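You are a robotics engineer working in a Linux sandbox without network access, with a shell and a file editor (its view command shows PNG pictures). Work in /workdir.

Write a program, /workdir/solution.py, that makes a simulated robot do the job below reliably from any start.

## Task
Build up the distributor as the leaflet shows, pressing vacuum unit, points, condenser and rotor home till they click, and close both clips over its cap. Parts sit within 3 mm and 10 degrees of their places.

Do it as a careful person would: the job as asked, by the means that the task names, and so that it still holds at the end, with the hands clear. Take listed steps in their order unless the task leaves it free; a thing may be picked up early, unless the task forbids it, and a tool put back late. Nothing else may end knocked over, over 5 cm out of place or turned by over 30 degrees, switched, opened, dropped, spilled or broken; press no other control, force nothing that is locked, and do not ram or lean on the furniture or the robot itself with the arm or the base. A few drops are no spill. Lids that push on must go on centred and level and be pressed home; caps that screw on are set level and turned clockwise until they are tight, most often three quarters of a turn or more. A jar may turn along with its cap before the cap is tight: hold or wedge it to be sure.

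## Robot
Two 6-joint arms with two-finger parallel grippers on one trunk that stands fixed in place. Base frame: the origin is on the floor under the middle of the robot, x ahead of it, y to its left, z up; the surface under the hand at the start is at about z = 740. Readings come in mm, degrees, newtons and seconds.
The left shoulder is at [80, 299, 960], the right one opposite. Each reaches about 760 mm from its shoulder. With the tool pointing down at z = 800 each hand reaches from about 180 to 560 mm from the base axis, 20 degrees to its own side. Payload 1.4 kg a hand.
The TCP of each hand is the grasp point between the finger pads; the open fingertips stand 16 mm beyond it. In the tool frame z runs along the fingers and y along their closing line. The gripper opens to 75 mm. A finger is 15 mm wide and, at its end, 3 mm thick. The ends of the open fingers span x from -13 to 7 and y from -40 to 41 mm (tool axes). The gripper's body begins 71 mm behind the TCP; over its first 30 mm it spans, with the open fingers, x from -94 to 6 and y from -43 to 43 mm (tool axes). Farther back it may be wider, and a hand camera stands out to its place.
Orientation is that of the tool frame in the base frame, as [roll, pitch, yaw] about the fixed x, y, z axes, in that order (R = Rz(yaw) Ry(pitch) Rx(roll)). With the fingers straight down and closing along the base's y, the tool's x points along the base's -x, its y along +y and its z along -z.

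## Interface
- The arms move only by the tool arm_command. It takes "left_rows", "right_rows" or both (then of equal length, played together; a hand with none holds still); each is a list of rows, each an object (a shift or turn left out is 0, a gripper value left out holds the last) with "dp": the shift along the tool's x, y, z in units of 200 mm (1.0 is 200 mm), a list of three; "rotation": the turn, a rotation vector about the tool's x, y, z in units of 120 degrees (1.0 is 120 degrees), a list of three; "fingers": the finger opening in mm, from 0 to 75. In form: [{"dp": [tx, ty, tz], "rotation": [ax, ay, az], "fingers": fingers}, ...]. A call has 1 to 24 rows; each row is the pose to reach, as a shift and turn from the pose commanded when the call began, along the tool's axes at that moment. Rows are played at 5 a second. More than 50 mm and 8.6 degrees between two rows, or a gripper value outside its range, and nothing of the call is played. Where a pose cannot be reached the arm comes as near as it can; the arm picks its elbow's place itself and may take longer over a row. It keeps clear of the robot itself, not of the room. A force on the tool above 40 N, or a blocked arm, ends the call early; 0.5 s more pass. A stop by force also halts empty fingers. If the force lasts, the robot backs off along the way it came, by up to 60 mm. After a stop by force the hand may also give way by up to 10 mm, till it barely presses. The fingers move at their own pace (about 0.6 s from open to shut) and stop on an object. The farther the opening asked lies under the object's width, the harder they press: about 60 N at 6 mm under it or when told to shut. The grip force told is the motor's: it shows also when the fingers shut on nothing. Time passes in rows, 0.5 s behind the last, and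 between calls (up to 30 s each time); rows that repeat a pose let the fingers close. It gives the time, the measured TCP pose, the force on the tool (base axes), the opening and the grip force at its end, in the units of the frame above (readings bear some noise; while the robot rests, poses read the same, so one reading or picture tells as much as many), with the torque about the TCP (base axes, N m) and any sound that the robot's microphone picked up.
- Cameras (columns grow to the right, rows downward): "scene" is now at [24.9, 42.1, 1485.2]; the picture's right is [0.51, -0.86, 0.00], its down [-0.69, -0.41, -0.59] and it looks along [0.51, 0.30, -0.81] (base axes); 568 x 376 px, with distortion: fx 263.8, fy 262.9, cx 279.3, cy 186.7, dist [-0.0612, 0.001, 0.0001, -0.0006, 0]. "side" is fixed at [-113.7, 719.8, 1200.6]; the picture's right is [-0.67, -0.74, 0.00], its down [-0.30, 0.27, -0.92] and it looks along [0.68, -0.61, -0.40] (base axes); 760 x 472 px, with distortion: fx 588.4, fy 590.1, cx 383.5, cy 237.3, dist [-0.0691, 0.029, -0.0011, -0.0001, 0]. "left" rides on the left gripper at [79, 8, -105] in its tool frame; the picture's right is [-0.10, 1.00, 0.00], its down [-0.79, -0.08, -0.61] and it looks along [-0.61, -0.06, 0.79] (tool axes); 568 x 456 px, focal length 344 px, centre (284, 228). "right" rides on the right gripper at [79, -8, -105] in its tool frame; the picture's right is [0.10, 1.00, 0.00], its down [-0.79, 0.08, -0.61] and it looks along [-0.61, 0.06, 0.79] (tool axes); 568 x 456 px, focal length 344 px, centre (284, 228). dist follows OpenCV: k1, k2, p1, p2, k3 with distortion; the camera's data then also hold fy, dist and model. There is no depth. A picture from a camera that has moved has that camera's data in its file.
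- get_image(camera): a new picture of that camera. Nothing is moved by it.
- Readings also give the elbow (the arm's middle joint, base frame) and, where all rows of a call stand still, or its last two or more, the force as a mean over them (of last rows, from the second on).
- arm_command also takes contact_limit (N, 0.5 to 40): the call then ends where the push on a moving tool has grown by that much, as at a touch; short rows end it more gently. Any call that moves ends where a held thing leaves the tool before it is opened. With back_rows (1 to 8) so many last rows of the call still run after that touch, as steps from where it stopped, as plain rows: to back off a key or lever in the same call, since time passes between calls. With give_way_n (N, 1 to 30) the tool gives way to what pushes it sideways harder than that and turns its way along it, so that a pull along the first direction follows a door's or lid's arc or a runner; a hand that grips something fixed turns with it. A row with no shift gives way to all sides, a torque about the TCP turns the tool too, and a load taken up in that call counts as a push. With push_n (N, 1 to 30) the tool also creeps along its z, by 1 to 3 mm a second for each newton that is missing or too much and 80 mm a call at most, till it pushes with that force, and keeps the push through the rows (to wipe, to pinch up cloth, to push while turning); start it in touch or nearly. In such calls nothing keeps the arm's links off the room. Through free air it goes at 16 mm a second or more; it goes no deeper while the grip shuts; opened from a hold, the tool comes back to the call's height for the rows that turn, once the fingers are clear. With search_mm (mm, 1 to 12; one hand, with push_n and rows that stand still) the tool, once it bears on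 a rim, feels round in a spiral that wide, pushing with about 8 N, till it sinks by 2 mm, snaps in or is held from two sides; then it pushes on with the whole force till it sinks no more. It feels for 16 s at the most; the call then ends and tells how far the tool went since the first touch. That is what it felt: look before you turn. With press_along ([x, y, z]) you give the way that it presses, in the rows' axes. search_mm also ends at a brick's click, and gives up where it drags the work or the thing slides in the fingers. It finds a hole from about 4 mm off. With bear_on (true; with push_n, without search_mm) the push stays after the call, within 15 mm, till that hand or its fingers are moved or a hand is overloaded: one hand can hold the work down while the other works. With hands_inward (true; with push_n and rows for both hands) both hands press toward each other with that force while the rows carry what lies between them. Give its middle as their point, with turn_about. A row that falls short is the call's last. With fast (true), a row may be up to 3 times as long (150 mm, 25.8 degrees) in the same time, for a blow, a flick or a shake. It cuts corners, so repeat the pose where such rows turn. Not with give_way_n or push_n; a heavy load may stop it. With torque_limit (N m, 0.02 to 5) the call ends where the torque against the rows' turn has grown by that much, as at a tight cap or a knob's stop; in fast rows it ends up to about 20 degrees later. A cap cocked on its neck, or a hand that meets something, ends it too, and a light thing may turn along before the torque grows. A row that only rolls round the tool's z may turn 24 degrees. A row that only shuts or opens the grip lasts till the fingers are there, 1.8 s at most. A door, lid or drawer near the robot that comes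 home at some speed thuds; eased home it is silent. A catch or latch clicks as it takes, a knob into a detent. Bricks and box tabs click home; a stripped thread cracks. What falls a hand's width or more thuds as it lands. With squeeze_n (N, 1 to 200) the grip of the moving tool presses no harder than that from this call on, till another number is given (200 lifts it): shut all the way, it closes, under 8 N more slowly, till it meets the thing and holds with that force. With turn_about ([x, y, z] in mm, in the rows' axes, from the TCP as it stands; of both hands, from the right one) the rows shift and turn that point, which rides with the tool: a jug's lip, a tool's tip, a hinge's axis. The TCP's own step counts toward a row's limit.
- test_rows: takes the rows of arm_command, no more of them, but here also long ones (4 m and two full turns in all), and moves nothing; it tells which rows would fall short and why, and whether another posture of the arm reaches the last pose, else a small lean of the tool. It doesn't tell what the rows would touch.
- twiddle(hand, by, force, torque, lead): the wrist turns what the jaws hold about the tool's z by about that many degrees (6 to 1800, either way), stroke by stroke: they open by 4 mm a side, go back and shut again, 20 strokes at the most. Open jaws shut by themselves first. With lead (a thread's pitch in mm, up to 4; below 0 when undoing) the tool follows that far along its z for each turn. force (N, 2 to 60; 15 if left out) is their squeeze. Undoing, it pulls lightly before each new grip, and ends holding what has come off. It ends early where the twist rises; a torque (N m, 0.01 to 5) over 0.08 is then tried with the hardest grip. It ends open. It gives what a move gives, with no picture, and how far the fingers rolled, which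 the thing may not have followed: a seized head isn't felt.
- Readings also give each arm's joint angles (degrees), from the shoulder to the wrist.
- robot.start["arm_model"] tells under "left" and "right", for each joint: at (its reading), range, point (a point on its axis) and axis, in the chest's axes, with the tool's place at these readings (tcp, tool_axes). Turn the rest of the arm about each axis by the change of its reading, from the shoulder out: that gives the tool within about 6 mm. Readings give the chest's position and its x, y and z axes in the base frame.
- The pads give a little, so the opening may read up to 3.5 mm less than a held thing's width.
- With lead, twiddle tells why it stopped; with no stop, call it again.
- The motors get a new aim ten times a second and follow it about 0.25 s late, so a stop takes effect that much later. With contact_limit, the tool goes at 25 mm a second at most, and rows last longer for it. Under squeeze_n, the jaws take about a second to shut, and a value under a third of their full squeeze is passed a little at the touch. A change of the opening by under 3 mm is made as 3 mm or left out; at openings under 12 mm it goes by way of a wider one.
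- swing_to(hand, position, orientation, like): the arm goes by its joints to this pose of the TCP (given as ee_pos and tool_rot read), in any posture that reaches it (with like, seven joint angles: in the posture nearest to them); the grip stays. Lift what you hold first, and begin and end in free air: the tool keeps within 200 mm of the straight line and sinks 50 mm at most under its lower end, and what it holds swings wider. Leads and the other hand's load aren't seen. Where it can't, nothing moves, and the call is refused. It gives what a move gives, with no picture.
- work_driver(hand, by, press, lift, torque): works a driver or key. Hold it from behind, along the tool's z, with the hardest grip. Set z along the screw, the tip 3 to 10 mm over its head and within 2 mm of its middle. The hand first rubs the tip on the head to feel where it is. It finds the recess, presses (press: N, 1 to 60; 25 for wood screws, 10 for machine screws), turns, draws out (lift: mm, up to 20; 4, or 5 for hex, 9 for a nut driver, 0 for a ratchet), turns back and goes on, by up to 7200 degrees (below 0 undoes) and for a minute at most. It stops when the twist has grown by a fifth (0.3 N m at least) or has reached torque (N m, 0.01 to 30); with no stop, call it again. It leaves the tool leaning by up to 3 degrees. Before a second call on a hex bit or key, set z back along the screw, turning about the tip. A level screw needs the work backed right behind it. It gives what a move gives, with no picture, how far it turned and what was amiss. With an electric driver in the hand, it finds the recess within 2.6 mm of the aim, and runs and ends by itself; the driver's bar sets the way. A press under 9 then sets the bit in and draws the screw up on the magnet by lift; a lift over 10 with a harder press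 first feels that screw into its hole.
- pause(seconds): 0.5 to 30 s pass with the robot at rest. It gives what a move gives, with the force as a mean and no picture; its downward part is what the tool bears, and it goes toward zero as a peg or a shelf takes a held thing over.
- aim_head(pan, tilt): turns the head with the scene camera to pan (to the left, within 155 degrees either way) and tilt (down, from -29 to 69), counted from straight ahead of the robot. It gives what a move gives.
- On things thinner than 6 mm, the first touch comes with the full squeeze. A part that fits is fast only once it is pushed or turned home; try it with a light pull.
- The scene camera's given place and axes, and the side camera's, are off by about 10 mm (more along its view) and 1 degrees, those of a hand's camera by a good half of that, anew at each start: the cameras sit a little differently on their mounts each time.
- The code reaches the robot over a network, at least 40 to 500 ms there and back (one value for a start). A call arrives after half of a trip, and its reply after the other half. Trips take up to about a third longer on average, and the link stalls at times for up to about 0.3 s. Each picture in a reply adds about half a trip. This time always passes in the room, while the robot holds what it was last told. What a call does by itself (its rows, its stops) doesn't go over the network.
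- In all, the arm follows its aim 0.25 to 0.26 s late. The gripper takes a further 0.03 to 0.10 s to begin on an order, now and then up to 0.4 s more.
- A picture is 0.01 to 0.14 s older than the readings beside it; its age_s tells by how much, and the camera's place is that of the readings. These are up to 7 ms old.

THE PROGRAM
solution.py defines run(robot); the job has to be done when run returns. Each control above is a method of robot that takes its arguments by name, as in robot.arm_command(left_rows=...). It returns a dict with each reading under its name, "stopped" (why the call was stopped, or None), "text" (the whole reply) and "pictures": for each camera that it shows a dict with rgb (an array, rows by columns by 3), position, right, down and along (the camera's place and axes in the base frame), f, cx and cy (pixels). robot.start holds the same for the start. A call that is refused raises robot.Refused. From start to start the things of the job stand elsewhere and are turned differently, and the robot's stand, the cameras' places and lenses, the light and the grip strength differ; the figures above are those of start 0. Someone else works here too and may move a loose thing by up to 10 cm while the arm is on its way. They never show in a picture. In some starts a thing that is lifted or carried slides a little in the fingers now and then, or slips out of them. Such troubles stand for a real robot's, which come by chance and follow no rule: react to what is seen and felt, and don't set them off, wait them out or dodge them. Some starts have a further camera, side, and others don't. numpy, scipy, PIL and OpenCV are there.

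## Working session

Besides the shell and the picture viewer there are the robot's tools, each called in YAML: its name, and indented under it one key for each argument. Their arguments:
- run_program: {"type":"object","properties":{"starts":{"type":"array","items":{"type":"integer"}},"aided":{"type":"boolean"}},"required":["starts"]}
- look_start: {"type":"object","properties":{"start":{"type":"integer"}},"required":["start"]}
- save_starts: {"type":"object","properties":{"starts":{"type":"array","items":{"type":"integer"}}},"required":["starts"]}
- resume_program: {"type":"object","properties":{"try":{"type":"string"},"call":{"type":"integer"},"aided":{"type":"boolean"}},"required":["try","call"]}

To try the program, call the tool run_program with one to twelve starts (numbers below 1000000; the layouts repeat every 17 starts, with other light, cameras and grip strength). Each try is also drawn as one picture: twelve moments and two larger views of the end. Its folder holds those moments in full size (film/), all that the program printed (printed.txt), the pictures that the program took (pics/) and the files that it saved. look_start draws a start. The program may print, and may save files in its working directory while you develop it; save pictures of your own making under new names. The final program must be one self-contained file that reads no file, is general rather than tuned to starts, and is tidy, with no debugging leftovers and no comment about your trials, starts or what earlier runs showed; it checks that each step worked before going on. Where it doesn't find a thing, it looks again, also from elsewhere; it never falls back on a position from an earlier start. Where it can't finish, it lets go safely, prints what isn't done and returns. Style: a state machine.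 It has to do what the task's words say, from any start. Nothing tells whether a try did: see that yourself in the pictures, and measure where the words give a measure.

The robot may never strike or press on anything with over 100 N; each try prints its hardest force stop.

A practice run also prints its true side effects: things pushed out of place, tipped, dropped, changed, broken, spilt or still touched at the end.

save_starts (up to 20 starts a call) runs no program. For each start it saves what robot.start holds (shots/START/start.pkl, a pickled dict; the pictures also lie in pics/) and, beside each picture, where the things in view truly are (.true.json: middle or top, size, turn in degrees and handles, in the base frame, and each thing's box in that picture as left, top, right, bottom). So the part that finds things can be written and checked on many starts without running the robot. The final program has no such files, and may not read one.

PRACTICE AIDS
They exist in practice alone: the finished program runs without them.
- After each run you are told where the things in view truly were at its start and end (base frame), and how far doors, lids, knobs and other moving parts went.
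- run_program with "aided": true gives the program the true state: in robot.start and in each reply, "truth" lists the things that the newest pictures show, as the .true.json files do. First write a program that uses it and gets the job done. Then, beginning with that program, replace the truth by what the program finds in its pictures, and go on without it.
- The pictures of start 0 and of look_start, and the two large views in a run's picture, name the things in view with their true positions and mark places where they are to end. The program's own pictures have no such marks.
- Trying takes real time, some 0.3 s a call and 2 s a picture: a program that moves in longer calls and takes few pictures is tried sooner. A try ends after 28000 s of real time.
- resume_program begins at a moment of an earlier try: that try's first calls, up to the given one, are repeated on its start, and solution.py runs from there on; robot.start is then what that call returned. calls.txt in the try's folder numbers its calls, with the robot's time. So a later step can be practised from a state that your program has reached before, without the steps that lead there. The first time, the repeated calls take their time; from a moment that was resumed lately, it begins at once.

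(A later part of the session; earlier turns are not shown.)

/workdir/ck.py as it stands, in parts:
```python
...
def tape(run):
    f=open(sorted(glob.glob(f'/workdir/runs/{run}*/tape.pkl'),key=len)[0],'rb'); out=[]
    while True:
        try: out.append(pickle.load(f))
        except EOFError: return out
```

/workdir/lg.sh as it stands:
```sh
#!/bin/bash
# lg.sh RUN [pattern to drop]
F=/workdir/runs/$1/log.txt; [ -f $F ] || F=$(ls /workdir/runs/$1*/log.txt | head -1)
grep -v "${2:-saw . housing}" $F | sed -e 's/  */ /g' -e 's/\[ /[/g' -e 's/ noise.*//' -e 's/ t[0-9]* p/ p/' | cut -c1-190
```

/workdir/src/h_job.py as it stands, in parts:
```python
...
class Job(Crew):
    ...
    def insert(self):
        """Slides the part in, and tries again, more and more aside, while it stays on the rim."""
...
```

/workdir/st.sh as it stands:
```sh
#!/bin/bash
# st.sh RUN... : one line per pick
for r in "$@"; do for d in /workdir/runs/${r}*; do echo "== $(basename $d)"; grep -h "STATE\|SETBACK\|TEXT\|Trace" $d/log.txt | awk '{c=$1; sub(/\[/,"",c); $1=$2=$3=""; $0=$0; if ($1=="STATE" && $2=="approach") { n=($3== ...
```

run_program:
  starts: [38,42,47,51]
  aided: true

```text
start 38: the program ran to its end; ended at 1652 s after 781 calls; force stops 0; side effects: none; picture: runs/048_start38/film.png
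truly, at the start (base frame, mm): breaker plate middle [256.0, 61.0, 749.0], turned 56.0 degrees; distributor shaft middle [355.0, -79.0, 762.0], turned 32.0 degrees; advance weight middle [384.0, -300.0, 744.0], turned 70.0 degrees; advance weight middle [406.0, -226.0, 744.0], turned -147.0 degrees; distributor cap middle [649.0, -316.0, 790.0], turned 119.0 degrees; vacuum unit middle [395.0, 190.0, 763.0], turned -72.0 degrees; breaker points middle [419.0, 285.0, 747.0], turned 0.0 degrees; condenser middle [521.0, 125.0, 748.0], turned 48.0 degrees; rotor middle [343.0, 54.0, 749.0], turned -88.0 degrees; left spring clip middle [463.0, 107.0, 812.0], turned to 75.0 degrees (shut 0.0, open 75.0); right spring clip middle [463.0, -56.0, 812.0], turned to 75.0 degrees (shut 0.0, open 75.0); distributor leaflet middle [682.0, 48.0, 873.0], turned -85.0 degrees
truly, at the end (base frame, mm): breaker plate middle [459.0, 25.0, 823.0], turned -90.0 degrees; distributor shaft middle [463.0, 25.0, 821.0], turned -89.0 degrees; advance weight middle [475.0, 12.0, 850.0], turned -91.0 degrees; advance weight middle [452.0, 39.0, 850.0], turned 89.0 degrees; distributor cap middle [463.0, 25.0, 868.0], turned 90.0 degrees; vacuum unit middle [401.0, 25.0, 794.0], turned -90.0 degrees; condenser middle [463.0, -1.0, 826.0], turned 90.0 degrees; rotor middle [463.0, 16.0, 867.0], turned -90.0 degrees; jerky middle [358.0, 580.0, 750.0], turned 0.0 degrees; brass thrust washer middle [348.0, -585.0, 744.0], turned -90.0 degrees; zinc anode middle [348.0, -660.0, 747.0], turned -90.0 degrees; smoked cheese middle [513.0, 580.0, 751.0], turned 0.0 degrees; green gift box left front ear middle [310.0, 754.0, 741.0], turned to -0.0 degrees (shut 90.0, open 0.0); green gift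 box inner wall middle [423.0, 694.0, 741.0], turned to -0.0 degrees (shut 90.0, open 0.0); new propeller middle [473.0, -650.0, 757.0], turned -90.0 degrees
truly, parts that move: left spring clip turns from 0 (shut) to 75 (open) degrees: 75 at the start, -0 to 75 on the way, 0 at the end; right spring clip turns from 0 (shut) to 75 (open) degrees: 75 at the start, -0 to 75 on the way, 0 at the end; green gift box left front ear turns from 90 (shut) to 0 (open) degrees: -0 at the start, -0 to -0 on the way, -0 at the end; green gift box inner wall turns from 90 (shut) to 0 (open) degrees: -0 at the start, -0 to -0 on the way, -0 at the end; green gift box wall top turns from 90 (shut) to 0 (open) degrees: -0 at the start, -0 to -0 on the way, -0 at the end; green gift box front wall turns from 90 (shut) to 0 (open) degrees: -0 at the start, -0 to -0 on the way, -0 at the end; green gift box right front ear turns from 90 (shut) to 0 (open) degrees: -0 at the start, -0 to -0 on the way, -0 at the end
Setback: practice drop
Setback: practice drop
Setback: practice drop
Setback: practice drop
Setback: practice drop
Setback: practice drop
Setback: practice drop
The distributor is built up and both clips are closed.
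step 10 calls 781 pics 158 cpu 124

start 42: the program ran to its end; ended at 2046 s after 786 calls; force stops 0; side effects: none; picture: runs/048_start42/film.png
truly, at the start (base frame, mm): breaker plate middle [483.0, 243.0, 749.0], turned -45.0 degrees; distributor shaft middle [368.0, -78.0, 763.0], turned -125.0 degrees; advance weight middle [525.0, 6.0, 744.0], turned 177.0 degrees; advance weight middle [238.0, -88.0, 744.0], turned -144.0 degrees; distributor cap middle [337.0, -260.0, 790.0], turned -148.0 degrees; vacuum unit middle [283.0, 139.0, 763.0], turned -67.0 degrees; breaker points middle [327.0, 246.0, 747.0], turned -44.0 degrees; condenser middle [426.0, 469.0, 748.0], turned -103.0 degrees; rotor middle [526.0, -152.0, 749.0], turned 150.0 degrees; left spring clip middle [413.0, 156.0, 812.0], turned to 75.0 degrees (shut 0.0, open 75.0); right spring clip middle [413.0, -6.0, 812.0], turned to 75.0 degrees (shut 0.0, open 75.0); distributor leaflet middle [677.0, 75.0, 873.0], turned -90.0 degrees
truly, at the end (base frame, mm): breaker plate middle [409.0, 75.0, 823.0], turned -89.0 degrees; distributor shaft middle [413.0, 75.0, 821.0], turned -89.0 degrees; advance weight middle [402.0, 89.0, 851.0], turned 88.0 degrees; advance weight middle [425.0, 61.0, 850.0], turned -93.0 degrees; distributor cap middle [373.0, -302.0, 790.0], turned -148.0 degrees; vacuum unit middle [351.0, 75.0, 794.0], turned -90.0 degrees; breaker points middle [412.0, 101.0, 826.0], turned -90.0 degrees; condenser middle [413.0, 49.0, 826.0], turned 90.0 degrees; rotor middle [665.0, -155.0, 750.0], turned 56.0 degrees; brass thrust washer middle [298.0, -535.0, 744.0], turned -90.0 degrees; zinc anode middle [298.0, -610.0, 747.0], turned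 -90.0 degrees; jerky middle [308.0, 630.0, 750.0], turned 0.0 degrees; new propeller middle [423.0, -600.0, 757.0], turned -90.0 degrees; left spring clip middle [413.0, 156.0, 812.0], turned to 75.0 degrees (shut 0.0, open 75.0); smoked cheese middle [463.0, 630.0, 751.0], turned 0.0 degrees; green gift box inner wall middle [373.0, 744.0, 741.0], turned to -0.0 degrees (shut 90.0, open 0.0)
truly, parts that move: left spring clip turns from 0 (shut) to 75 (open) degrees: 75 at the start, 75 to 75 on the way, 75 at the end; right spring clip turns from 0 (shut) to 75 (open) degrees: 75 at the start, 75 to 75 on the way, 75 at the end; green gift box inner wall turns from 90 (shut) to 0 (open) degrees: -0 at the start, -0 to -0 on the way, -0 at the end; green gift box left front ear turns from 90 (shut) to 0 (open) degrees: -0 at the start, -0 to -0 on the way, -0 at the end; green gift box wall top turns from 90 (shut) to 0 (open) degrees: -0 at the start, -0 to -0 on the way, -0 at the end; green gift box front wall turns from 90 (shut) to 0 (open) degrees: -0 at the start, -0 to -0 on the way, -0 at the end
Setback: practice drop
Setback: practice drop
Setback: practice drop
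Setback: the shaft is not seen in the fingers
Setback: practice drop
Setback: the right arm was stopped: out of reach
Setback: practice drop
Setback: practice drop
Setback: practice drop
Setback: the rotor was not found
Setback: the rotor was not found
Setback: the right arm was stopped: out of reach
Setback: the rotor was not found
Not done: rotor, cap, clip, clip
step 8 calls 786 pics 194 cpu 127

start 47: the program ran to its end; ended at 784 s after 330 calls; force stops 0; side effects: none; picture: runs/048_start47/film.png
truly, at the start (base frame, mm): breaker plate middle [545.0, 322.0, 749.0], turned 30.0 degrees; distributor shaft middle [407.0, -120.0, 762.0], turned 155.0 degrees; advance weight middle [519.0, -211.0, 744.0], turned -27.0 degrees; advance weight middle [544.0, 154.0, 744.0], turned -102.0 degrees; distributor cap middle [326.0, 33.0, 790.0], turned -175.0 degrees; vacuum unit middle [334.0, 169.0, 763.0], turned -80.0 degrees; breaker points middle [531.0, -4.0, 747.0], turned 124.0 degrees; condenser middle [378.0, 389.0, 748.0], turned 130.0 degrees; rotor middle [446.0, -291.0, 749.0], turned 40.0 degrees; left spring clip middle [463.0, 157.0, 812.0], turned to 75.0 degrees (shut 0.0, open 75.0); right spring clip middle [463.0, -6.0, 812.0], turned to 75.0 degrees (shut 0.0, open 75.0)
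truly, at the end (base frame, mm): breaker plate middle [459.0, 75.0, 823.0], turned -89.0 degrees; distributor shaft middle [407.0, -120.0, 762.0], turned 155.0 degrees; advance weight middle [519.0, -211.0, 744.0], turned -27.0 degrees; advance weight middle [544.0, 154.0, 744.0], turned -102.0 degrees; distributor cap middle [293.0, 295.0, 790.0], turned 125.0 degrees; vacuum unit middle [401.0, 75.0, 794.0], turned -90.0 degrees; breaker points middle [310.0, 159.0, 747.0], turned 118.0 degrees; condenser middle [378.0, 389.0, 748.0], turned 130.0 degrees; rotor middle [446.0, -291.0, 749.0], turned 40.0 degrees; brass thrust washer middle [348.0, -535.0, 744.0], turned -90.0 degrees; zinc anode middle [348.0, -610.0, 747.0], turned -90.0 degrees; jerky middle [358.0, 630.0, 750.0], turned 0.0 degrees; new propeller middle [473.0, -600.0, 757.0], turned -90.0 degrees; left spring clip middle [463.0, 157.0, 812.0], turned to 75.0 degrees (shut 0.0, open 75.0); smoked cheese middle [513.0, 630.0, 751.0], turned 0.0 degrees
truly, parts that move: left spring clip turns from 0 (shut) to 75 (open) degrees: 75 at the start, 75 to 75 on the way, 75 at the end; right spring clip turns from 0 (shut) to 75 (open) degrees: 75 at the start, 75 to 75 on the way, 75 at the end; green gift box inner wall turns from 90 (shut) to 0 (open) degrees: -0 at the start, -0 to -0 on the way, -0 at the end
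Setback: practice drop
Setback: the left arm was stopped: out of reach
Setback: swing_to was refused: it found no way there; nothing moved
Setback: swing_to was refused: it found no way there; nothing moved
Setback: swing_to was refused: it found no way there; nothing moved
Setback: swing_to was refused: it found no way there; nothing moved
Setback: the left arm was stopped: out of reach
Setback: the left arm was stopped: out of reach
Setback: the left arm was stopped: out of reach
Setback: the left arm was stopped: out of reach
Setback: the left arm was stopped: out of reach
Setback: the left arm was stopped: out of reach
Setback: the left arm was stopped: out of reach
Setback: the left arm was stopped: out of reach
Setback: the left arm was stopped: out of reach
Setback: the left arm was stopped: out of reach
Setback: the left arm was stopped: out of reach
Setback: the left arm was stopped: out of reach
Setback: the left arm was stopped: out of reach
Setback: swing_to was refused: it found no way there; nothing moved
Setback: the left arm was stopped: out of reach
Setback: the left arm was stopped: out of reach
Setback: the left arm was stopped: out of reach
Setback: swing_to was refused: it found no way there; nothing moved
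Setback: swing_to was refused: it found no way there; nothing moved
Setback: swing_to was refused: it found no way there; nothing moved
Setback: swing_to was refused: it found no way there; nothing moved
Not done: points, condenser, shaft, weight, weight, rotor, cap, clip, clip
step 2 calls 321 pics 68 cpu 76

start 51: the program ran to its end; ended at 799 s after 328 calls; force stops 0; side effects: distributor condenser on the floor; picture: runs/048_start51/film.png
truly, at the start (base frame, mm): breaker plate middle [428.0, 418.0, 749.0], turned 0.0 degrees; distributor shaft middle [379.0, 137.0, 762.0], turned 63.0 degrees; advance weight middle [576.0, 301.0, 744.0], turned -10.0 degrees; advance weight middle [571.0, 90.0, 744.0], turned -10.0 degrees; distributor cap middle [418.0, -71.0, 790.0], turned -145.0 degrees; vacuum unit middle [373.0, 313.0, 763.0], turned -110.0 degrees; breaker points middle [519.0, 464.0, 747.0], turned 4.0 degrees; condenser middle [306.0, 321.0, 748.0], turned 35.0 degrees; rotor middle [441.0, 41.0, 749.0], turned 94.0 degrees; brass thrust washer middle [398.0, -435.0, 744.0], turned -90.0 degrees; zinc anode middle [398.0, -510.0, 747.0], turned -90.0 degrees; left spring clip middle [513.0, 257.0, 812.0], turned to 75.0 degrees (shut 0.0, open 75.0); new propeller middle [523.0, -500.0, 757.0], turned -90.0 degrees; right spring clip middle [513.0, 94.0, 812.0], turned to 75.0 degrees (shut 0.0, open 75.0); jerky middle [408.0, 730.0, 750.0], turned 0.0 degrees
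truly, at the end (base frame, mm): breaker plate middle [509.0, 175.0, 823.0], turned -88.0 degrees; distributor shaft middle [345.0, 46.0, 762.0], turned 150.0 degrees; advance weight middle [576.0, 301.0, 744.0], turned -10.0 degrees; advance weight middle [571.0, 90.0, 744.0], turned -10.0 degrees; distributor cap middle [418.0, -71.0, 790.0], turned -145.0 degrees; vacuum unit middle [451.0, 175.0, 794.0], turned -90.0 degrees; breaker points middle [512.0, 201.0, 826.0], turned -89.0 degrees; condenser middle [102.0, 883.0, 9.0], turned -52.0 degrees; rotor middle [441.0, 41.0, 749.0], turned 94.0 degrees; brass thrust washer middle [398.0, -435.0, 744.0], turned -90.0 degrees; zinc anode middle [398.0, -510.0, 747.0], turned -90.0 degrees; left spring clip middle [513.0, 257.0, 812.0], turned to 75.0 degrees (shut 0.0, open 75.0); new propeller middle [523.0, -500.0, 757.0], turned -90.0 degrees; jerky middle [408.0, 730.0, 750.0], turned 0.0 degrees
truly, parts that move: left spring clip turns from 0 (shut) to 75 (open) degrees: 75 at the start, 75 to 75 on the way, 75 at the end; right spring clip turns from 0 (shut) to 75 (open) degrees: 75 at the start, 75 to 75 on the way, 75 at the end; green gift box inner wall turns from 90 (shut) to 0 (open) degrees: -0 at the start, -0 to -0 on the way, -0 at the end; green gift box wall top turns from 90 (shut) to 0 (open) degrees: -0 at the start, -0 to -0 on the way, -0 at the end
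Setback: practice drop
Setback: practice drop
Setback: the condenser was not found
Setback: the condenser was not found
Setback: the condenser was not found
Not done: condenser, shaft, weight, weight, rotor, cap, clip, clip
step 3 calls 328 pics 89 cpu 156
```

```bash
cd /workdir && ./st.sh 048 | cut -c1-420 | head -120
```

```text
== 048_start38
start 
27 vacuum l 10/24:
32 vacuum l 24/24:insert press STOP * 
66 plate r 20/20:insert bed_in 
103 points l 27/-39:set_down 
127 points l 9/9:THUD <140:  practice drop> seek 
144 points l 27/-39:set_down 
164 points l -9/-9:insert press * 
199 condenser l 9/9:THUD <213:  practice drop> seek 
221 condenser l 9/9:THUD <237:  practice drop> seek 
241 condenser l 0/0:set_down 
261 condenser l -18/48:set_down 
280 condenser r 27/-39:
287 condenser r 27/-39:set_down 
304 condenser r 9/9:insert press * 
344 shaft r 15/-50:insert bed_in 
377 shaft l 10/10:insert bed_in 
410 weight r 20/20:<427:  practice drop> 
429 weight r 0/0:set_down 
447 weight l 10/10:insert bed_in seek 
488 weight r 36/-30:set_down 
509 weight r 20/20:insert bed_in 
537 rotor l -10/-10:THUD <556:  practice drop> seek 
560 rotor r 20/20:THUD <578:  practice drop> seek 
582 rotor l -1/0:set_down 
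606 rotor l -36/30:set_down 
626 rotor l 20/20:<642:  practice drop> seek 
646 rotor l -10/-10:insert press * orient 
684 cap r 30/30:set_down orient 
707 cap r -10/-10:insert bed_in close_clip * close_clip * review finish 
== 048_start42
start 
33 vacuum l 0/0:set_down 
50 vacuum l 24/24:insert press * 
83 plate l 0/0:insert bed_in 
115 points l 27/-39:set_down 
135 points l 0/0:THUD <147:  practice drop> seek 
151 points l 27/27:insert press * 
181 condenser l 0/0:THUD <198:  practice drop> seek 
204 condenser l -36/30:set_down 
223 condenser l 0/0:THUD <237:  practice drop> seek 
242 condenser l 0/1:insert press * 
276 shaft l 18/-50:<295:  the shaft is not seen in the fingers> set_down 
304 shaft r 15/-50:
310 shaft r 17/-50:insert bed_in 
342 shaft l 0/0:insert bed_in 
373 weight l -10/-10:<389:  practice drop> 
391 weight r 20/20:set_down 
415 weight l 10/10:insert bed_in seek 
455 weight r -36/49:set_down 
476 weight r -18/48:set_down <496:  the right arm was stopped: out of reach> 
497 weight l 0/-1:insert bed_in 
532 rotor r 20/20:THUD <550:  practice drop> seek 
558 rotor r -18/48:set_down 
580 rotor r 27/-39:
583 rotor r -36/30:set_down 
601 rotor l 0/-1:
608 rotor l 0/-1:<623:  practice drop> seek 
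630 rotor l 40/40:THUD <648:  practice drop> seek <683:  the rotor was not found> seek <719:  the rotor was not found> seek <751:  the right arm was stopped: out of reach> seek <785:  the rotor was not found> give_up 
== 048_start47
start 
38 cap l 0/0:set_down 
58 vacuum l 25/24:insert press * 
92 plate l 10/10:insert bed_in 
127 points r 27/27:set_down 
151 points l 27/-39:set_down 
175 points l 0/0:THUD <187:  practice drop> seek 
191 points l 45/-27:set_down 
211 points l 27/-39:set_down <227:  the left arm was stopped: out of reach> set_down <228:  swing_to was refused: it found no way there; nothing moved> set_down <229:  swing_to was refused: it found no way there; nothing moved> set_down <230:  swing_to was refused: it found no way there; nothing moved> set_down <231:  swing_to was refused: it found no way there; nothing moved> set_down <236:  the left arm was stopped
== 048_start51
start 
28 shaft l -5/-5:set_down 
48 vacuum l 23/24:insert press * 
79 plate l 10/10:insert bed_in 
110 points l 27/-39:set_down 
132 points l 0/0:THUD <148:  practice drop> seek 
152 points l 0/0:insert press * 
190 condenser l 0/0:THUD <204:  practice drop> seek <243:  the condenser was not found> seek <285:  the condenser was not found> seek <326:  the condenser was not found> give_up 
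```

```bash
cd /workdir && cat src/d_arm.py
```

```text
# ----------------------------------------------------------------------------------------------
# The arms: kinematics, and moves that allow for soft joints with friction
# ----------------------------------------------------------------------------------------------

JOINT_LOW = np.array([-148, -88, 22, -88, 2, -118.0])
JOINT_HIGH = np.array([173, 118, 175, 88, 178, 118.0])
STIFFNESS = np.array([80, 80, 80, 10, 10, 10]) * DEG
FRICTION = np.array([0.32, 0.7, 0.32, 0.27, 0.35, 0.3])
BACKLASH = 0.1
FOREARM, FOREARM_ANGLE = math.hypot(245, 60), heading((245, 60))

# An arm's errors: the shift of its foot, its joints' zeros, their sag per metre of lever, and the
# step from the wrist's nominal tool to the fingers.
ERRORS_MEAN = np.array([0] * 9 + [0, 1.5, 0.3, 4.5, 4.5, 0] + [-1.9, 0, -1.8, 0, 0, 0])
ERRORS_SPREAD = np.array([9, 9, 6] + [1.5, 1.5, 1.5, 2.5, 2, 2] + [0.01, 0.8, 0.8, 2.5, 3, 0.01]
                         + [1, 1, 1.5, 0.2, 0.2, 0.2])


class Setback(Exception):
    """A step did not go as planned."""


def link_frames(side, joints):
    """The frames of the six joints and of the tool."""
    frames = [pose(rz(-side * joints[0]), (60, 300 * side, 960))]
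    for link in ((ry(joints[1]), (20, 0, 0)), (ry(joints[2] - 90), (0, 0, 264)), (ry(joints[3] - 90), (245, 0, 60)),
                 (rx(side * (joints[4] - 90)), (0, 0, -74)), (rz(side * joints[5]),), (DOWN, (-44, 0, -166.3))):
        frames.append(frames[-1] @ pose(*link))
    return np.array(frames)


def joint_axes(side, frames):
    return frames[range(6), :3, [2, 1, 1, 1, 0, 2]] * np.array([-side, 1, 1, 1, side, side])[:, None]


def joint_slopes(side, frames, frame):
    """The step that a frame on the hand takes, in its own axes, per degree of each joint."""
    axes = joint_axes(side, frames)
    shifts = np.cross(axes, frame[:3, 3] - frames[:6, :3, 3]) * DEG
    return np.hstack([shifts @ frame[:3, :3], axes @ frame[:3, :3]]).T


def levers(side, joints):
    """The lever of the hand's weight about each joint, in metres."""
    frames = link_frames(side, joints)
    reach, axes = carry(frames[6], (-34, 0, -100)) - frames[:6, :3, 3], joint_axes(side, frames)
    return (reach[:, 0] * axes[:, 1] - reach[:, 1] * axes[:, 0]) / 1000


def nominal_joints(side, tool):
    """The joint angles for a tool pose, or None where it is out of reach."""
    wrist = carry(tool, (-44, 0, -166.3)) - (60, 300 * side, 960)
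    turn = rz(-heading(wrist)) @ tool[:3, :3] @ DOWN
    pitch, roll = heading((turn[2, 2], turn[0, 2])), -math.asin(min(max(turn[1, 2], -1), 1)) / DEG
    out, up = math.hypot(*wrist[:2]) - 20 + 74 * sin(pitch), wrist[2] + 74 * cos(pitch)
    straight = (out ** 2 + up ** 2 - 264 ** 2 - FOREARM ** 2) / (2 * 264 * FOREARM)
    if abs(straight) > 1:
        return None
    bend = math.acos(straight) / DEG
    shoulder = heading((up, out)) - heading((264 + FOREARM * straight, FOREARM * sin(bend)))
    elbow = bend + FOREARM_ANGLE
    return np.array([-side * heading(wrist), shoulder, elbow, wrap(pitch - shoulder - elbow + 180),
                     90 + side * roll, side * heading((turn[1, 1], turn[1, 0]))])


def joint_room(joints):
    """How many degrees the joint nearest to its limit has left."""
    return -1.0 if joints is None else float(np.minimum(joints - JOINT_LOW, JOINT_HIGH - joints).min())


def nominal_mount(side):
    along = unit([-0.6092, -0.0597 * side, 0.7907])
    down = unit(np.cross(along, [-0.0975 * side, 0.9952, 0]))
    return pose(np.array([np.cross(down, along), down, along]).T, (79.3, 7.7 * side, -104.8))


class Link:
    """The line to the robot: keeps the newest readings and counts the clicks heard, less the pops."""

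    def __init__(self, robot):
        self.robot, self.readings, self.clicks = robot, robot.start, 0

    def call(self, control, **arguments):
        try:
            self.readings = getattr(self.robot, control)(**arguments)
        except self.robot.Refused as refusal:
            raise Setback(f"{control} was refused: {refusal}") from None
        return self.listen(self.readings)

    def listen(self, reply):
        heard = str(reply.get("heard"))
        self.clicks += heard.count("snap") + heard.count("click") - heard.count("pop")
        return reply

    def picture(self, camera):
        return Picture(self.listen(self.robot.get_image(camera=camera))["pictures"][camera])


class Arm:
    """One arm. Joint angles are those that it reads; poses are the true ones, as far as known."""

    def __init__(self, link, name):
        self.link, self.name, self.side = link, name, 1 if name == "left" else -1
        self.foot = np.array([60, 300 * self.side, TABLE])
        self.errors = ERRORS_MEAN.copy()
        self.mount = nominal_mount(self.side)
        self.lead, self.drift, self.slack = np.array([FRICTION, -FRICTION]), np.zeros(6), np.zeros(6)
        self.aim, self.aim_known = self.joints, False
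        self.load, self.tweak = None, np.eye(4)

    def reading(self, key):
        return self.link.readings[f"{self.name}_{key}"]

    @property
    def joints(self):
        turn = Rotation.from_euler("xyz", self.reading("tool_rot"), degrees=True).as_matrix()
        joints = np.delete(self.reading("joint angles"), 2)
        frames = link_frames(self.side, joints)
        slopes = joint_slopes(self.side, frames, frames[6])
        miss = step_between(frames[6], pose(turn, self.reading("ee_pos")))
        trust = slopes.T * [0.2, 0.2, 0.2, 1, 1, 1]
        return joints + np.linalg.solve(trust @ slopes + np.eye(6), trust @ miss) + self.slack

    @property
    def opening(self):
        return self.reading("opening")

    @property
    def force(self):
        return np.array(self.link.readings.get(f"{self.name}_mean force", self.reading("wrist_force")))

    @property
    def tool(self):
        return self.tool_at(self.joints) @ self.tweak

    def true_frames(self, joints):
        frames = link_frames(self.side, joints + self.errors[3:9] + self.errors[9:15] * levers(self.side, joints))
        frames[:, :3, 3] += self.errors[:3]
        frames[6] = frames[6] @ step_pose(self.errors[15:])
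        return frames

    def tool_at(self, joints):
        return self.true_frames(joints)[6]

    def camera_slopes(self, joints):
        """The camera's pose, and the step that it takes for each of the arm's errors."""
        frames = self.true_frames(joints)
        camera = frames[6] @ self.mount
        slopes = joint_slopes(self.side, frames, camera)
        return camera, np.hstack([np.vstack([camera[:3, :3].T, np.zeros((3, 3))]), slopes,
                                  slopes * levers(self.side, joints), adjoint(inv(self.mount))])

    def joints_for(self, tool):
        """The joint angles that truly put the tool there, or None."""
        bare = shift(*-self.errors[:3]) @ tool @ inv(step_pose(self.errors[15:]))
        joints = nominal_joints(self.side, bare)
        if joints is None:
            return None
        joints -= self.errors[3:9]
        return joints - self.errors[9:15] * levers(self.side, joints)

    def reach(self, tool):
        joints = self.joints_for(tool @ inv(self.tweak))
        if joint_room(joints) < 0:
            raise Setback(f"the {self.name} arm cannot reach a pose")
        return joints

    def strain(self, force, point, joints=None):
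        """How far the joints must be aimed beyond their places to press with a force at a point."""
        slopes = joint_slopes(self.side, self.true_frames(self.joints if joints is None else joints), pose(at=point))
        return slopes[:3].T @ force / (1000 * DEG * STIFFNESS)

    def burden(self):
        """The strain that carries the load."""
        if self.load is None:
            return np.zeros(6)
        return self.strain(self.load.kind.weight * UP, carry(self.tool, self.load.middle))

    def play(self, aims, fingers=None, **options):
        """Aims the joints at these angles in turn, five a second."""
        steps, last, self.drift = [], self.aim, np.zeros(6)
        for aim in aims:
            aim = np.clip(aim, JOINT_LOW - [0, 0, 4, 0, 0, 0], JOINT_HIGH)
            way = step_between(link_frames(self.side, last)[6], link_frames(self.side, aim)[6])
            count = math.ceil(max(norm(way[:3]) / 44, norm(way[3:]) / 8, 0.5))
            steps += list(np.linspace(last, aim, count + 1)[1:])
            last = aim
        self.take_up_slack(steps)
        for first in range(0, len(steps), 24):
            start = link_frames(self.side, self.aim)[6]
            ways = [step_between(start, link_frames(self.side, aim)[6]) for aim in steps[first:first + 24]]
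            rows = [{"dp": (way[:3] / 200).tolist(), "rotation": (way[3:] / 120).tolist()} for way in ways]
            if fingers is not None:
                rows[0]["fingers"] = float(fingers)
            reply = self.link.call("arm_command", **{f"{self.name}_rows": rows}, **options)
            self.aim = steps[first + len(rows) - 1]
            if reply["stopped"] or "out of reach" in reply["text"]:
                self.aim, self.aim_known = self.joints, False
                raise Setback(f"the {self.name} arm was stopped: {reply['stopped'] or 'out of reach'}")

    def take_up_slack(self, aims):
        """Follows the backlash of the first joint, the one that no weight holds to one side."""
        link, drag = self.joints[0], FRICTION[0] - BACKLASH
        motor = link - self.slack[0]
        for aim in aims:
            motor = np.clip(motor, aim[0] - drag, aim[0] + drag)
            link = np.clip(link, motor - BACKLASH, motor + BACKLASH)
        self.slack[0] = link - motor

    def swing(self, joints):
        """Goes to these joint angles through free air, which also makes the aim known."""
        tool = link_frames(self.side, joints)[6]
        angles = Rotation.from_matrix(tool[:3, :3]).as_euler("xyz", degrees=True)
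        self.take_up_slack([joints])
        reply = self.link.call("swing_to", hand=self.name, position=tool[:3, 3].tolist(),
                               orientation=angles.tolist(), like=np.insert(joints, 2, 0).tolist())
        self.aim_known = not reply["stopped"]
        self.aim = joints if self.aim_known else self.joints

    def set_fingers(self, opening, **options):
        self.play([self.aim] * 4, fingers=min(max(opening, 0), 75), **options)

    def line(self, goal, pace):
        """Joint angles along a straight line to a tool pose, at so many millimetres a row."""
        start = self.tool
        way = step_between(start, goal)
        count = math.ceil(max(norm(way[:3]), 3 * norm(way[3:]), 0.01) / pace)
        return [self.reach(blend(start, goal, k / count)) for k in range(1, count + 1)]

    def follow(self, path, load=0, free=True):
        """Goes along joint angles, aiming each joint ahead by as much as friction holds it back."""
        start, strain = self.joints, self.burden() + load
        lag = self.aim - start - self.burden()
        leads = np.where(self.drift == [[1], [-1]], lag, self.lead)
        lead, ways, place, aims = np.clip(lag, leads[1], leads[0]), np.zeros(6), start, []
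        for index, joints in enumerate(path):
            ahead = path[min(index + 3, len(path) - 1)] - place
            ways = np.where(np.abs(ahead) > 0.06, np.sign(ahead), ways)
            lead = np.select([ways > 0, ways < 0], leads, lead)
            if not aims:
                rows = math.ceil(np.abs(start + lead + strain - self.aim).max() / 0.4)
                aims += list(np.linspace(self.aim, start + lead + strain, min(rows, 6) + 1)[1:])
            aims.append(joints + lead + strain)
            place = joints
        self.play(aims)
        if free:
            lag = self.aim - self.joints - strain
            self.drift = ways * (ways * (self.joints - start) > 0.1) * (np.abs(lag) < FRICTION + 1)
            self.lead += 0.2 * (self.drift == [[1], [-1]]) * (lag - self.lead)

    def bear(self, stages, point):
        """Eases the aim from stage to stage, each of them joint angles and a force to press with at a point."""
        aims = [self.aim]
        for joints, force in stages:
            strain = self.strain(force, point)
            aim = joints + strain + np.clip(2 * strain, self.lead[1], self.lead[0]) + self.burden()
            aims += list(np.linspace(aims[-1], aim, min(math.ceil(np.abs(aim - aims[-1]).max() / 0.8), 6) + 2)[1:])
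        self.play(aims[1:])

    def go(self, corners):
        """Goes briskly from one set of joint angles to the next, and slows down toward the last."""
        path, self.drift = [self.joints], np.zeros(6)
        for corner in corners:
            way = step_between(self.tool_at(path[-1]), self.tool_at(corner))
            count = math.ceil(max(norm(way[:3]) / 28, norm(way[3:]) / 6.5, np.abs(corner - path[-1]).max() / 6) - 0.02)
            path += list(np.linspace(path[-1], corner, count + 1)[1:])
        if len(path) > 1:
            self.follow(path[1:-1] + [path[-2] + share * (path[-1] - path[-2]) for share in (0.6, 0.85, 1)], free=False)

    def glide(self, goal, pace=1.5, free=True):
        """Goes straight to a pose. Free means that nothing ought to touch the hand on its way."""
        self.follow(self.line(goal, pace), free=free)
        if free and self.miss(goal) > 15:
            raise Setback(f"the {self.name} hand is held up")

    def miss(self, goal):
        return norm(carry(self.tool - goal, (0, 0, 10)))

    def settle(self, goal, tolerance):
        """Glides to a pose, and again while the readings show the fingertips too far from it."""
        for _ in range(4):
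            self.glide(goal)
            if self.miss(goal) < tolerance:
                break
```

```bash
cd /workdir && ./lg.sh 048_start47 | awk '{c=substr($1,2)+0; if (c>=211 && c<=245) print}' | cut -c1-330; grep -h "TEXT" runs/048_start47/log.txt | sed -n 1,12p | cut -c1-700; grep -h "TEXT.*reach" runs/048_start42/log.txt | cut -c1-700
```

```text
[211 p48] glide [-0.5 1. 0.1] lag [0.3 -0.6 -0.4 0.2 -0.3 0.5]
[211 p48] STATE choose 
[211 p48] STATE approach points left tilt 27/-39 w13.6 cost 4.1 final False firm False shoved False from [321.94 147.6 754. ] to [318.95 145.87 746.33]
[213 p49] saw l points 0.47 0.57 1.00 at [319.09 144.16 754.04] miss [-0.59 -0. 0. 0. 0.12 0.08]
[213 p49] STATE grip 
[214 p49] glide [-0.1 -0.3 -0.8] lag [0.2 0.5 0.3 -0.2 -0.3 0.2]
[215 p50] saw l points 0.49 0.51 1.00 at [319.52 144.13 754.11] miss [-0.71 -0.76 0.35 0.27 0.13 -0. ]
[216 p50] glide [0.2 0.1 -0.2] lag [0.2 0.6 0.2 -0. -0.4 0.2]
[217 p50] glide [0.3 1.4 0.3] lag [0.4 0.8 -0.1 0.1 -0.5 0.5]
[218 p50] glide [-3.1 0.1 -1.4] lag [0.1 0.7 -0.4 0.2 -0.4 0.3]
[219 p50] glide [0.8 -0.8 0.5] lag [-0.3 -0.7 -0.1 -0.1 -0.3 -0.1]
[220 p50] glide [-0.4 -0.3 -0.8] lag [-0.4 0.5 0.2 -0. -0.2 -0.1]
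[222 p50] glide [-0.2 -0.1 -0.6] lag [-0.3 -0.7 -0.3 0.5 -0.1 -0.1]
[224 p51] held points 0.46 0.46 0.97 vs prior [-0.6 -0.07 -0.57 0.3 -0.15 0.25] open 12.9
[224 p51] STATE convey 
[224 p51] STATE set_down points left tilt 27/-39 w13.6 cost 1.5 final False firm False shoved False from [319.52 144.13 754.11] to [318.95 145.87 746.32]
[226 p52] held points 0.47 0.78 0.97 vs prior [-0.8 -0.17 -0.34 0.26 -0.01 0.37] open 12.9
[227 p52] TEXT None None [] ["left hand out of reach, approached as far as the arm can: row 8 (row 8: the arm would meet the robot's body; short by 5.0 mm and 0.0 degrees)"]
[227 p52] SETBACK set_down the left arm was stopped: out of reach
[227 p52] STATE recover 
[228 p52] STATE convey 
[228 p52] STATE set_down points left tilt 27/-39 w13.6 cost 1.5 final False firm False shoved False from [319.52 144.13 754.11] to [318.95 145.87 746.32]
[228 p52] SETBACK set_down swing_to was refused: it found no way there; nothing moved
[228 p52] STATE recover 
[229 p52] STATE convey 
[229 p52] STATE set_down points left tilt 27/-39 w13.6 cost 1.5 final False firm False shoved False from [319.52 144.13 754.11] to [318.95 145.87 746.32]
[229 p52] SETBACK set_down swing_to was refused: it found no way there; nothing moved
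[229 p52] STATE recover 
[230 p52] STATE convey 
[230 p52] STATE set_down points left tilt 27/-39 w13.6 cost 1.5 final False firm False shoved False from [319.52 144.13 754.11] to [318.95 145.87 746.32]
[230 p52] SETBACK set_down swing_to was refused: it found no way there; nothing moved
[230 p52] STATE recover 
[231 p52] STATE convey 
[231 p52] STATE set_down points left tilt 27/-39 w13.6 cost 1.5 final False firm False shoved False from [319.52 144.13 754.11] to [318.95 145.87 746.32]
[231 p52] SETBACK set_down swing_to was refused: it found no way there; nothing moved
[231 p52] STATE recover 
[232 p52] STATE convey 
[232 p52] STATE set_down points left tilt 27/-39 w13.6 cost 1.5 final False firm False shoved False from [319.52 144.13 754.11] to [318.95 145.87 746.32]
[235 p53] held points 0.46 0.79 0.98 vs prior [-0.99 -0.13 -0.02 0.27 0.14 0.03] open 12.9
[236 p53] TEXT None None [] ["left hand out of reach, approached as far as the arm can: row 10 (row 10: the arm would meet the robot's body; short by 3.0 mm and 0.0 degrees)"]
[236 p53] SETBACK set_down the left arm was stopped: out of reach
[236 p53] STATE recover 
[237 p53] STATE convey 
[237 p53] STATE set_down points left tilt 27/-39 w13.6 cost 1.5 final False firm False shoved False from [319.52 144.13 754.11] to [318.95 145.87 746.32]
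[240 p54] held points 0.46 0.80 0.98 vs prior [-0.99 -0.18 -0.02 0.25 0.13 0.11] open 12.9
[241 p54] TEXT None None [] ["left hand out of reach, approached as far as the arm can: row 9 (row 9: the arm would meet the robot's body; short by 5.0 mm and 0.0 degrees)"]
[241 p54] SETBACK set_down the left arm was stopped: out of reach
[241 p54] STATE recover 
[242 p54] STATE convey 
[242 p54] STATE set_down points left tilt 27/-39 w13.6 cost 1.5 final False firm False shoved False from [319.52 144.13 754.11] to [318.95 145.87 746.32]
[245 p55] held points 0.45 0.79 0.97 vs prior [-0.99 -0.17 -0. 0.22 0.12 0.13] open 12.9
[88 t260 p24] TEXT None snap [] []
[187 t498 p43] TEXT None thud [] []
[227 t598 p52] TEXT None None [] ["left hand out of reach, approached as far as the arm can: row 8 (row 8: the arm would meet the robot's body; short by 5.0 mm and 0.0 degrees)"]
[236 t618 p53] TEXT None None [] ["left hand out of reach, approached as far as the arm can: row 10 (row 10: the arm would meet the robot's body; short by 3.0 mm and 0.0 degrees)"]
[241 t627 p54] TEXT None None [] ["left hand out of reach, approached as far as the arm can: row 9 (row 9: the arm would meet the robot's body; short by 5.0 mm and 0.0 degrees)"]
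[246 t636 p55] TEXT None None [] ["left hand out of reach, approached as far as the arm can: row 9 (row 9: the arm would meet the robot's body; short by 5.0 mm and 0.0 degrees)"]
[251 t645 p56] TEXT None None [] ["left hand out of reach, approached as far as the arm can: row 10 (row 10: the arm would meet the robot's body; short by 5.0 mm and 0.0 degrees)"]
[256 t655 p57] TEXT None None [] ["left hand out of reach, approached as far as the arm can: row 11 (row 11: the arm would meet the robot's body; short by 4.0 mm and 0.0 degrees)"]
[261 t664 p58] TEXT None None [] ["left hand out of reach, approached as far as the arm can: row 10 (row 10: the arm would meet the robot's body; short by 6.0 mm and 0.0 degrees)"]
[266 t674 p59] TEXT None None [] ["left hand out of reach, approached as far as the arm can: row 9 (row 9: the arm would meet the robot's body; short by 5.0 mm and 0.0 degrees)"]
[271 t683 p60] TEXT None None [] ["left hand out of reach, approached as far as the arm can: row 10 (row 10: the arm would meet the robot's body; short by 6.0 mm and 0.0 degrees)"]
[276 t692 p61] TEXT None None [] ["left hand out of reach, approached as far as the arm can: row 9 (row 9: the arm would meet the robot's body; short by 4.0 mm and 0.0 degrees)"]
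[496 t1295 p109] TEXT None None [] ["right hand out of reach, approached as far as the arm can: row 12 (row 12: the arm would meet the robot's body; short by 4.0 mm and 0.0 degrees)"]
[751 t1958 p180] TEXT None None [] ['right hand out of reach, approached as far as the arm can: row 7 (row 7: the arm would meet the other arm; short by 3.0 mm and 0.0 degrees)']
```

```bash
cd /workdir && cat ck.py; grep -l "out of reach" runs/04*/log.txt runs/03*/log.txt 2>/dev/null; cat > /tmp/t.py <<'E'
import sys; sys.path.insert(0,'/workdir')
from ck import *
T=tape('048_start47')
for i in range(222,238):
    n,k,r=T[i]
    print(i,n,{a:(len(b) if 'rows' in a else np.round(b,1) if a!='hand' and a!='camera' else b) for a,b in k.items()}, r.get('left_joint angles'), r.get('left_ee_pos'), r.get('left_tool_rot'), r['stopped'])
    if 'reach' in r.get('text',''): print('   ',[l for l in r['text'].split('\n') if 'reach' in l])
E
python3 /tmp/t.py
```

```text
"""load a checkpoint offline: from ck import *; job=load(RUN,CALL)"""
import os,sys,glob
os.makedirs('/tmp/off',exist_ok=True); _cwd=os.getcwd(); os.chdir('/tmp/off')
for _f in sorted(glob.glob('/workdir/src/[a-h]_*.py'))+['/workdir/src/z_dev.py']: exec(compile(open(_f).read(),_f,'exec'),globals())
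LOG=sys.stdout
def load(run,call): return restore(None,run,call)[0]
def tape(run):
    f=open(sorted(glob.glob(f'/workdir/runs/{run}*/tape.pkl'),key=len)[0],'rb'); out=[]
    while True:
        try: out.append(pickle.load(f))
        except EOFError: return out
runs/041_start25/log.txt
runs/044_start65/log.txt
runs/048_start42/log.txt
runs/048_start47/log.txt
runs/037_start0/log.txt
222 arm_command {'left_rows': 8} [24.4, 24.1, 0.0, 124.7, 34.4, 62.7, -97.5] [316.6, 142.5, 780.9] [179.6, 27.4, 58.8] None
223 arm_command {'left_rows': 5} [24.3, 19.6, 0.0, 122.8, 41.0, 62.7, -97.6] [315.4, 143.6, 809.4] [179.9, 27.5, 58.9] None
224 get_image {'camera': 'left'} None None None None
225 arm_command {'left_rows': 19} [61.7, 29.7, 0.0, 138.1, 12.3, 128.9, -89.2] [305.4, 136.8, 786.6] [179.5, -38.9, 29.2] None
226 get_image {'camera': 'left'} None None None None
227 arm_command {'left_rows': 9} [61.4, 32.6, 0.0, 138.0, 10.2, 128.9, -88.9] [305.1, 139.6, 775.0] [-179.9, -38.9, 29.4] None
    ["left hand out of reach, approached as far as the arm can: row 8 (row 8: the arm would meet the robot's body; short by 5.0 mm and 0.0 degrees)"]
228 arm_command {'left_rows': 4} [61.4, 32.6, 0.0, 138.0, 10.2, 128.9, -88.9] [305.2, 139.5, 775.0] [-179.9, -38.9, 29.4] None
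229 arm_command {'left_rows': 4} [61.4, 32.6, 0.0, 138.0, 10.2, 128.9, -88.9] [305.3, 139.5, 775.0] [-179.9, -38.9, 29.4] None
230 arm_command {'left_rows': 4} [61.4, 32.6, 0.0, 138.0, 10.2, 128.9, -88.9] [305.3, 139.4, 775.0] [-179.9, -38.9, 29.4] None
231 arm_command {'left_rows': 4} [61.4, 32.6, 0.0, 138.0, 10.2, 128.9, -88.9] [305.4, 139.3, 775.0] [-180.0, -38.9, 29.4] None
232 arm_command {'left_rows': 4} [61.4, 32.6, 0.0, 137.9, 10.2, 128.9, -88.9] [305.5, 139.3, 775.0] [-180.0, -38.9, 29.4] None
233 swing_to {'hand': 'left', 'position': array([305.2, 138.8, 775. ]), 'orientation': array([-180. ,  -38.9,   29.3]), 'like': array([ 61.5,  32.6,   0. , 137.9,  10.2, 128.9, -88.9])} [61.5, 32.6, 0.0, 137.9, 10.3, 128.8, -88.8] [305.1, 138.8, 774.9] [-179.9, -38.8, 29.3] None
234 arm_command {'left_rows': 6} [61.3, 29.2, 0.0, 138.0, 12.8, 129.1, -89.1] [307.5, 137.4, 789.7] [179.1, -39.1, 30.0] None
235 get_image {'camera': 'left'} None None None None
236 arm_command {'left_rows': 12} [61.2, 32.1, 0.0, 138.5, 9.2, 129.1, -89.7] [307.3, 139.2, 776.6] [179.4, -39.1, 29.5] None
    ["left hand out of reach, approached as far as the arm can: row 10 (row 10: the arm would meet the robot's body; short by 3.0 mm and 0.0 degrees)"]
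237 arm_command {'left_rows': 4} [61.2, 32.1, 0.0, 138.5, 9.2, 129.1, -89.7] [307.3, 139.3, 776.5] [179.4, -39.1, 29.5] None
```

```bash
cd /workdir && ls -t exp | head -40; grep -l test_rows exp/* ; grep -h "out of reach" runs/*/log.txt | grep TEXT | sed -e 's/.*\["//' -e "s/.*\['//" | cut -c1-200 | sed -e 's/row [0-9]*//g' -e 's/short by.*//' | sort | uniq -c; ./lg.sh 044_start65 | grep -B6 -A3 "out of reach" | cut -c1-250 | head -40;  ./lg.sh 041_start25 | grep -B6 -A3 "out of reach" | cut -c1-250 | head -30
```

```text
cur.py
drop.py
e12.py
e11.py
survey.py
e2.py
e1.py
e10.py
e9.py
e8.py
e7.py
e6.py
e5.py
e4.py
e3.py
exp/e10.py
     19 left hand out of reach, approached as far as the arm can:  (: the arm would meet the robot's body; 
      1 right hand out of reach, approached as far as the arm can:  (: the arm would meet the other arm; 
      3 right hand out of reach, approached as far as the arm can:  (: the arm would meet the robot's body; 
[34 p13] saw l condenser 0.52 0.58 0.73 at [542.98 -180.44 748.45] miss [-0. 0. -0.12 0.01 0. 0. ]
[38 p14] saw r cap 0.51 0.72 0.45 at [350.44 -525.59 789.87] miss [-3.05 -2.32 -0.2 -0.22 0.29 -0.11]
[38 p14] saw r weight 0.63 0.71 1.00 at [329.5 -718.36 744.3 ] miss [0. 0. -0.2 0.01 -0.01 -0. ]
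[41 p15] saw r plate 0.55 0.84 0.18 at [658.25 -113.19 748.97] miss [-0.68 -0.09 -0.67 0.06 0.06 -0.38]
[43 p16] saw r plate 0.63 0.80 1.00 at [659.14 -112.36 748.93] miss [0.86 -1.21 0.17 0.06 -0.04 0.05]
[45 p17] saw r cap 0.54 0.70 1.00 at [350.61 -525.61 789.94] miss [-0.46 0.01 0.78 0.15 0.12 -0.38]
[46 p17] TEXT None None [] ["right hand out of reach, approached as far as the arm can: row 17 (row 17: the arm would meet the robot's body; short by 3.0 mm and 0.0 degrees)"]
[46 p17] SETBACK start the right arm was stopped: out of reach
[46 p17] STATE recover 
[46 p17] STATE start 
[72 p27] saw l plate 0.58 0.61 0.95 at [650.96 -106.54 749. ] miss [0. 0.01 -0.11 0.05 -0. 0. ]
[26 p10] saw l vacuum unit 0.38 0.66 1.00 at [275.09 139. 763.7 ] miss [0.03 -0. 0.78 0.81 0. 0. ]
[26 p10] saw l weight 0.59 0.67 1.00 at [225.11 -88.63 744.3 ] miss [-0.01 -0. -0.47 -0.02 0.07 -0. ]
[26 p10] saw l rotor 0.56 0.71 1.00 at [513.23 -157.7 748.95] miss [0.01 0. -0.27 0. -0.03 -0. ]
[26 p10] saw l shaft 0.50 0.49 1.00 at [356.74 -81.66 762.25] miss [-0.65 -2.2 -0.97 0. 0. 0. ]
[26 p10] saw l block 0.58 0.32 1.00 at [491.74 -79.57 760. ] miss [0.01 0.01 -0.52 0.02 -0.02 -0. ]
[26 p10] saw l points 0.56 0.61 1.00 at [321.35 243.86 747. ] miss [-0. 0.11 0. 0. -0. 0.03]
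[27 p10] TEXT None None [] ["right hand out of reach, approached as far as the arm can: row 18 (row 18: the arm would meet the robot's body; short by 9.0 mm and 1.0 degrees)"]
[27 p10] SETBACK start the right arm was stopped: out of reach
[27 p10] STATE recover 
[27 p10] STATE start 
[52 p19] saw r vacuum unit 0.51 0.70 1.00 at [274.36 138.91 762.72] miss [0. 0. 0.01 -0.24 0. 0. ]
```

```bash
cd /workdir && cat exp/e10.py; ls runs | head -80 | tr '\n' ' '; cat src/a_geom.py | sed -n 1,110p
```

```text
def run(robot):
    import re
    tap = Tap(robot); job, state = restore(tap, '018', 81); arm = job.arms[0]
    start = link_frames(1, arm.aim)[6]
    def probe(yaw, tilt, a, b):
        ps = np.linspace(a, b, 24); rows = []
        for p in ps:
            w = step_between(start, pose(rz(yaw) @ ry(-tilt) @ DOWN, p)); rows.append(dict(dp=(w[:3] / 200).tolist(), rotation=(w[3:] / 120).tolist()))
        r = tap.test_rows(left_rows=rows); m = re.search(r'row (\d+): ([^;]*);', r['text'])
        note(yaw, tilt, (ps[int(m[1]) - 1].round(0), m[2][-12:]) if m else r['text'][:80])
    for tilt in (-10, 0, 10, 20, 30): probe(0, tilt, (215, 40, 830), (215, 40, 715))
    probe(0, 0, (130, 40, 915), (130, 40, 846)); probe(0, 0, (190, 40, 780), (144, 40, 780))
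    probe(-90, 0, (235, 40, 780), (189, 40, 780)); probe(-170, 0, (290, -30, 760), (244, -30, 760))
    probe(0, 30, (335, 40, 760), (289, 40, 760)); probe(0, 45, (345, 40, 760), (299, 40, 760)); probe(0, 15, (325, 40, 760), (279, 40, 760))
    probe(0, 0, (130, 560, 800), (130, 445, 800))
    probe(0, 0, (200, 20, 950), (50, 20, 950))
002_start1 003_start0 004_start12 005_start12 006_start12 007_start12 008_start12 009_start12 009_start13 009_start2 009_start4 010_start13 010_start2 010_start4 011_start12 012_start12 013_start12 014_start4 015_start4 016_start4 017_start4 018_start4 019_start4 020_start4 021_start4 022_start4 023_start4 024_start4 025_start4 026_start4 027_start4 028_start4 029_start4 030_start4 031_start4 032_start4 033_start4 034_start4 035_start0 035_start1 035_start2 035_start3 035_start5 035_start6 035_start7 035_start8 036_start10 036_start11 036_start12 036_start13 036_start14 036_start15 036_start16 036_start4 036_start9 037_start0 037_start1 037_start10 037_start2 037_start4 037_start6 038_start0 039_start1 040_start11 040_start12 040_start3 040_start9 041_start22 041_start24 041_start25 041_start26 041_start30 041_start31 041_start32 041_start33 042_start17 042_start18 042_start19 042_start21 042_start23 import contextlib
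import itertools
import math

import cv2
import numpy as np
from scipy.spatial import cKDTree
from scipy.spatial.transform import Rotation

# ----------------------------------------------------------------------------------------------
# Poses: 4 x 4 matrices, millimetres and degrees
# ----------------------------------------------------------------------------------------------

UP = np.array([0.0, 0.0, 1.0])
DOWN = np.diag([-1.0, 1.0, -1.0])
DEG = math.pi / 180
TABLE = 740.0


def sin(angle):
    return math.sin(angle * DEG)


def cos(angle):
    return math.cos(angle * DEG)


def rx(a):
    return np.array([[1, 0, 0], [0, cos(a), -sin(a)], [0, sin(a), cos(a)]])


def ry(a):
    return np.array([[cos(a), 0, sin(a)], [0, 1, 0], [-sin(a), 0, cos(a)]])


def rz(a):
    return np.array([[cos(a), -sin(a), 0], [sin(a), cos(a), 0], [0, 0, 1]])


def pose(rot=None, at=(0, 0, 0)):
    result = np.eye(4)
    if rot is not None:
        result[:3, :3] = rot
    result[:3, 3] = at
    return result


def shift(x, y, z):
    return pose(at=(x, y, z))


def inv(frame):
    return pose(frame[:3, :3].T, -frame[:3, :3].T @ frame[:3, 3])


def carry(frame, points):
    return np.asarray(points, float) @ frame[:3, :3].T + frame[:3, 3]


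def norm(vector):
    return float(np.linalg.norm(vector))


def unit(vector):
    return np.asarray(vector, float) / max(norm(vector), 1e-12)


def rotvec(rot):
    return cv2.Rodrigues(np.ascontiguousarray(rot[:3, :3]))[0].ravel() / DEG


def rotmat(vector):
    return cv2.Rodrigues(np.asarray(vector, float) * DEG)[0]


def step_pose(step):
    """The pose of six numbers: a shift and a rotation vector."""
    return pose(rotmat(step[3:]), step[:3])


def step_between(start, end):
    """The six numbers that lead from one pose to another, in the axes of the first."""
    delta = inv(start) @ end
    return np.concatenate([delta[:3, 3], rotvec(delta)])


def adjoint(frame):
    """Turns a step in the axes of a frame into the same step in the axes that the frame is given in."""
    rot = frame[:3, :3]
    return np.block([[rot, np.cross(frame[:3, 3], rot.T).T * DEG], [np.zeros((3, 3)), rot]])


def blend(start, end, share):
    return start @ step_pose(step_between(start, end) * share)


def heading(vector):
    return math.atan2(vector[1], vector[0]) / DEG


def angle_between(a, b):
    return math.acos(np.clip(unit(a) @ unit(b), -1, 1)) / DEG


def wrap(angle, period=360):
    return (angle + period / 2) % period - period / 2


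# ----------------------------------------------------------------------------------------------
# Meshes
```

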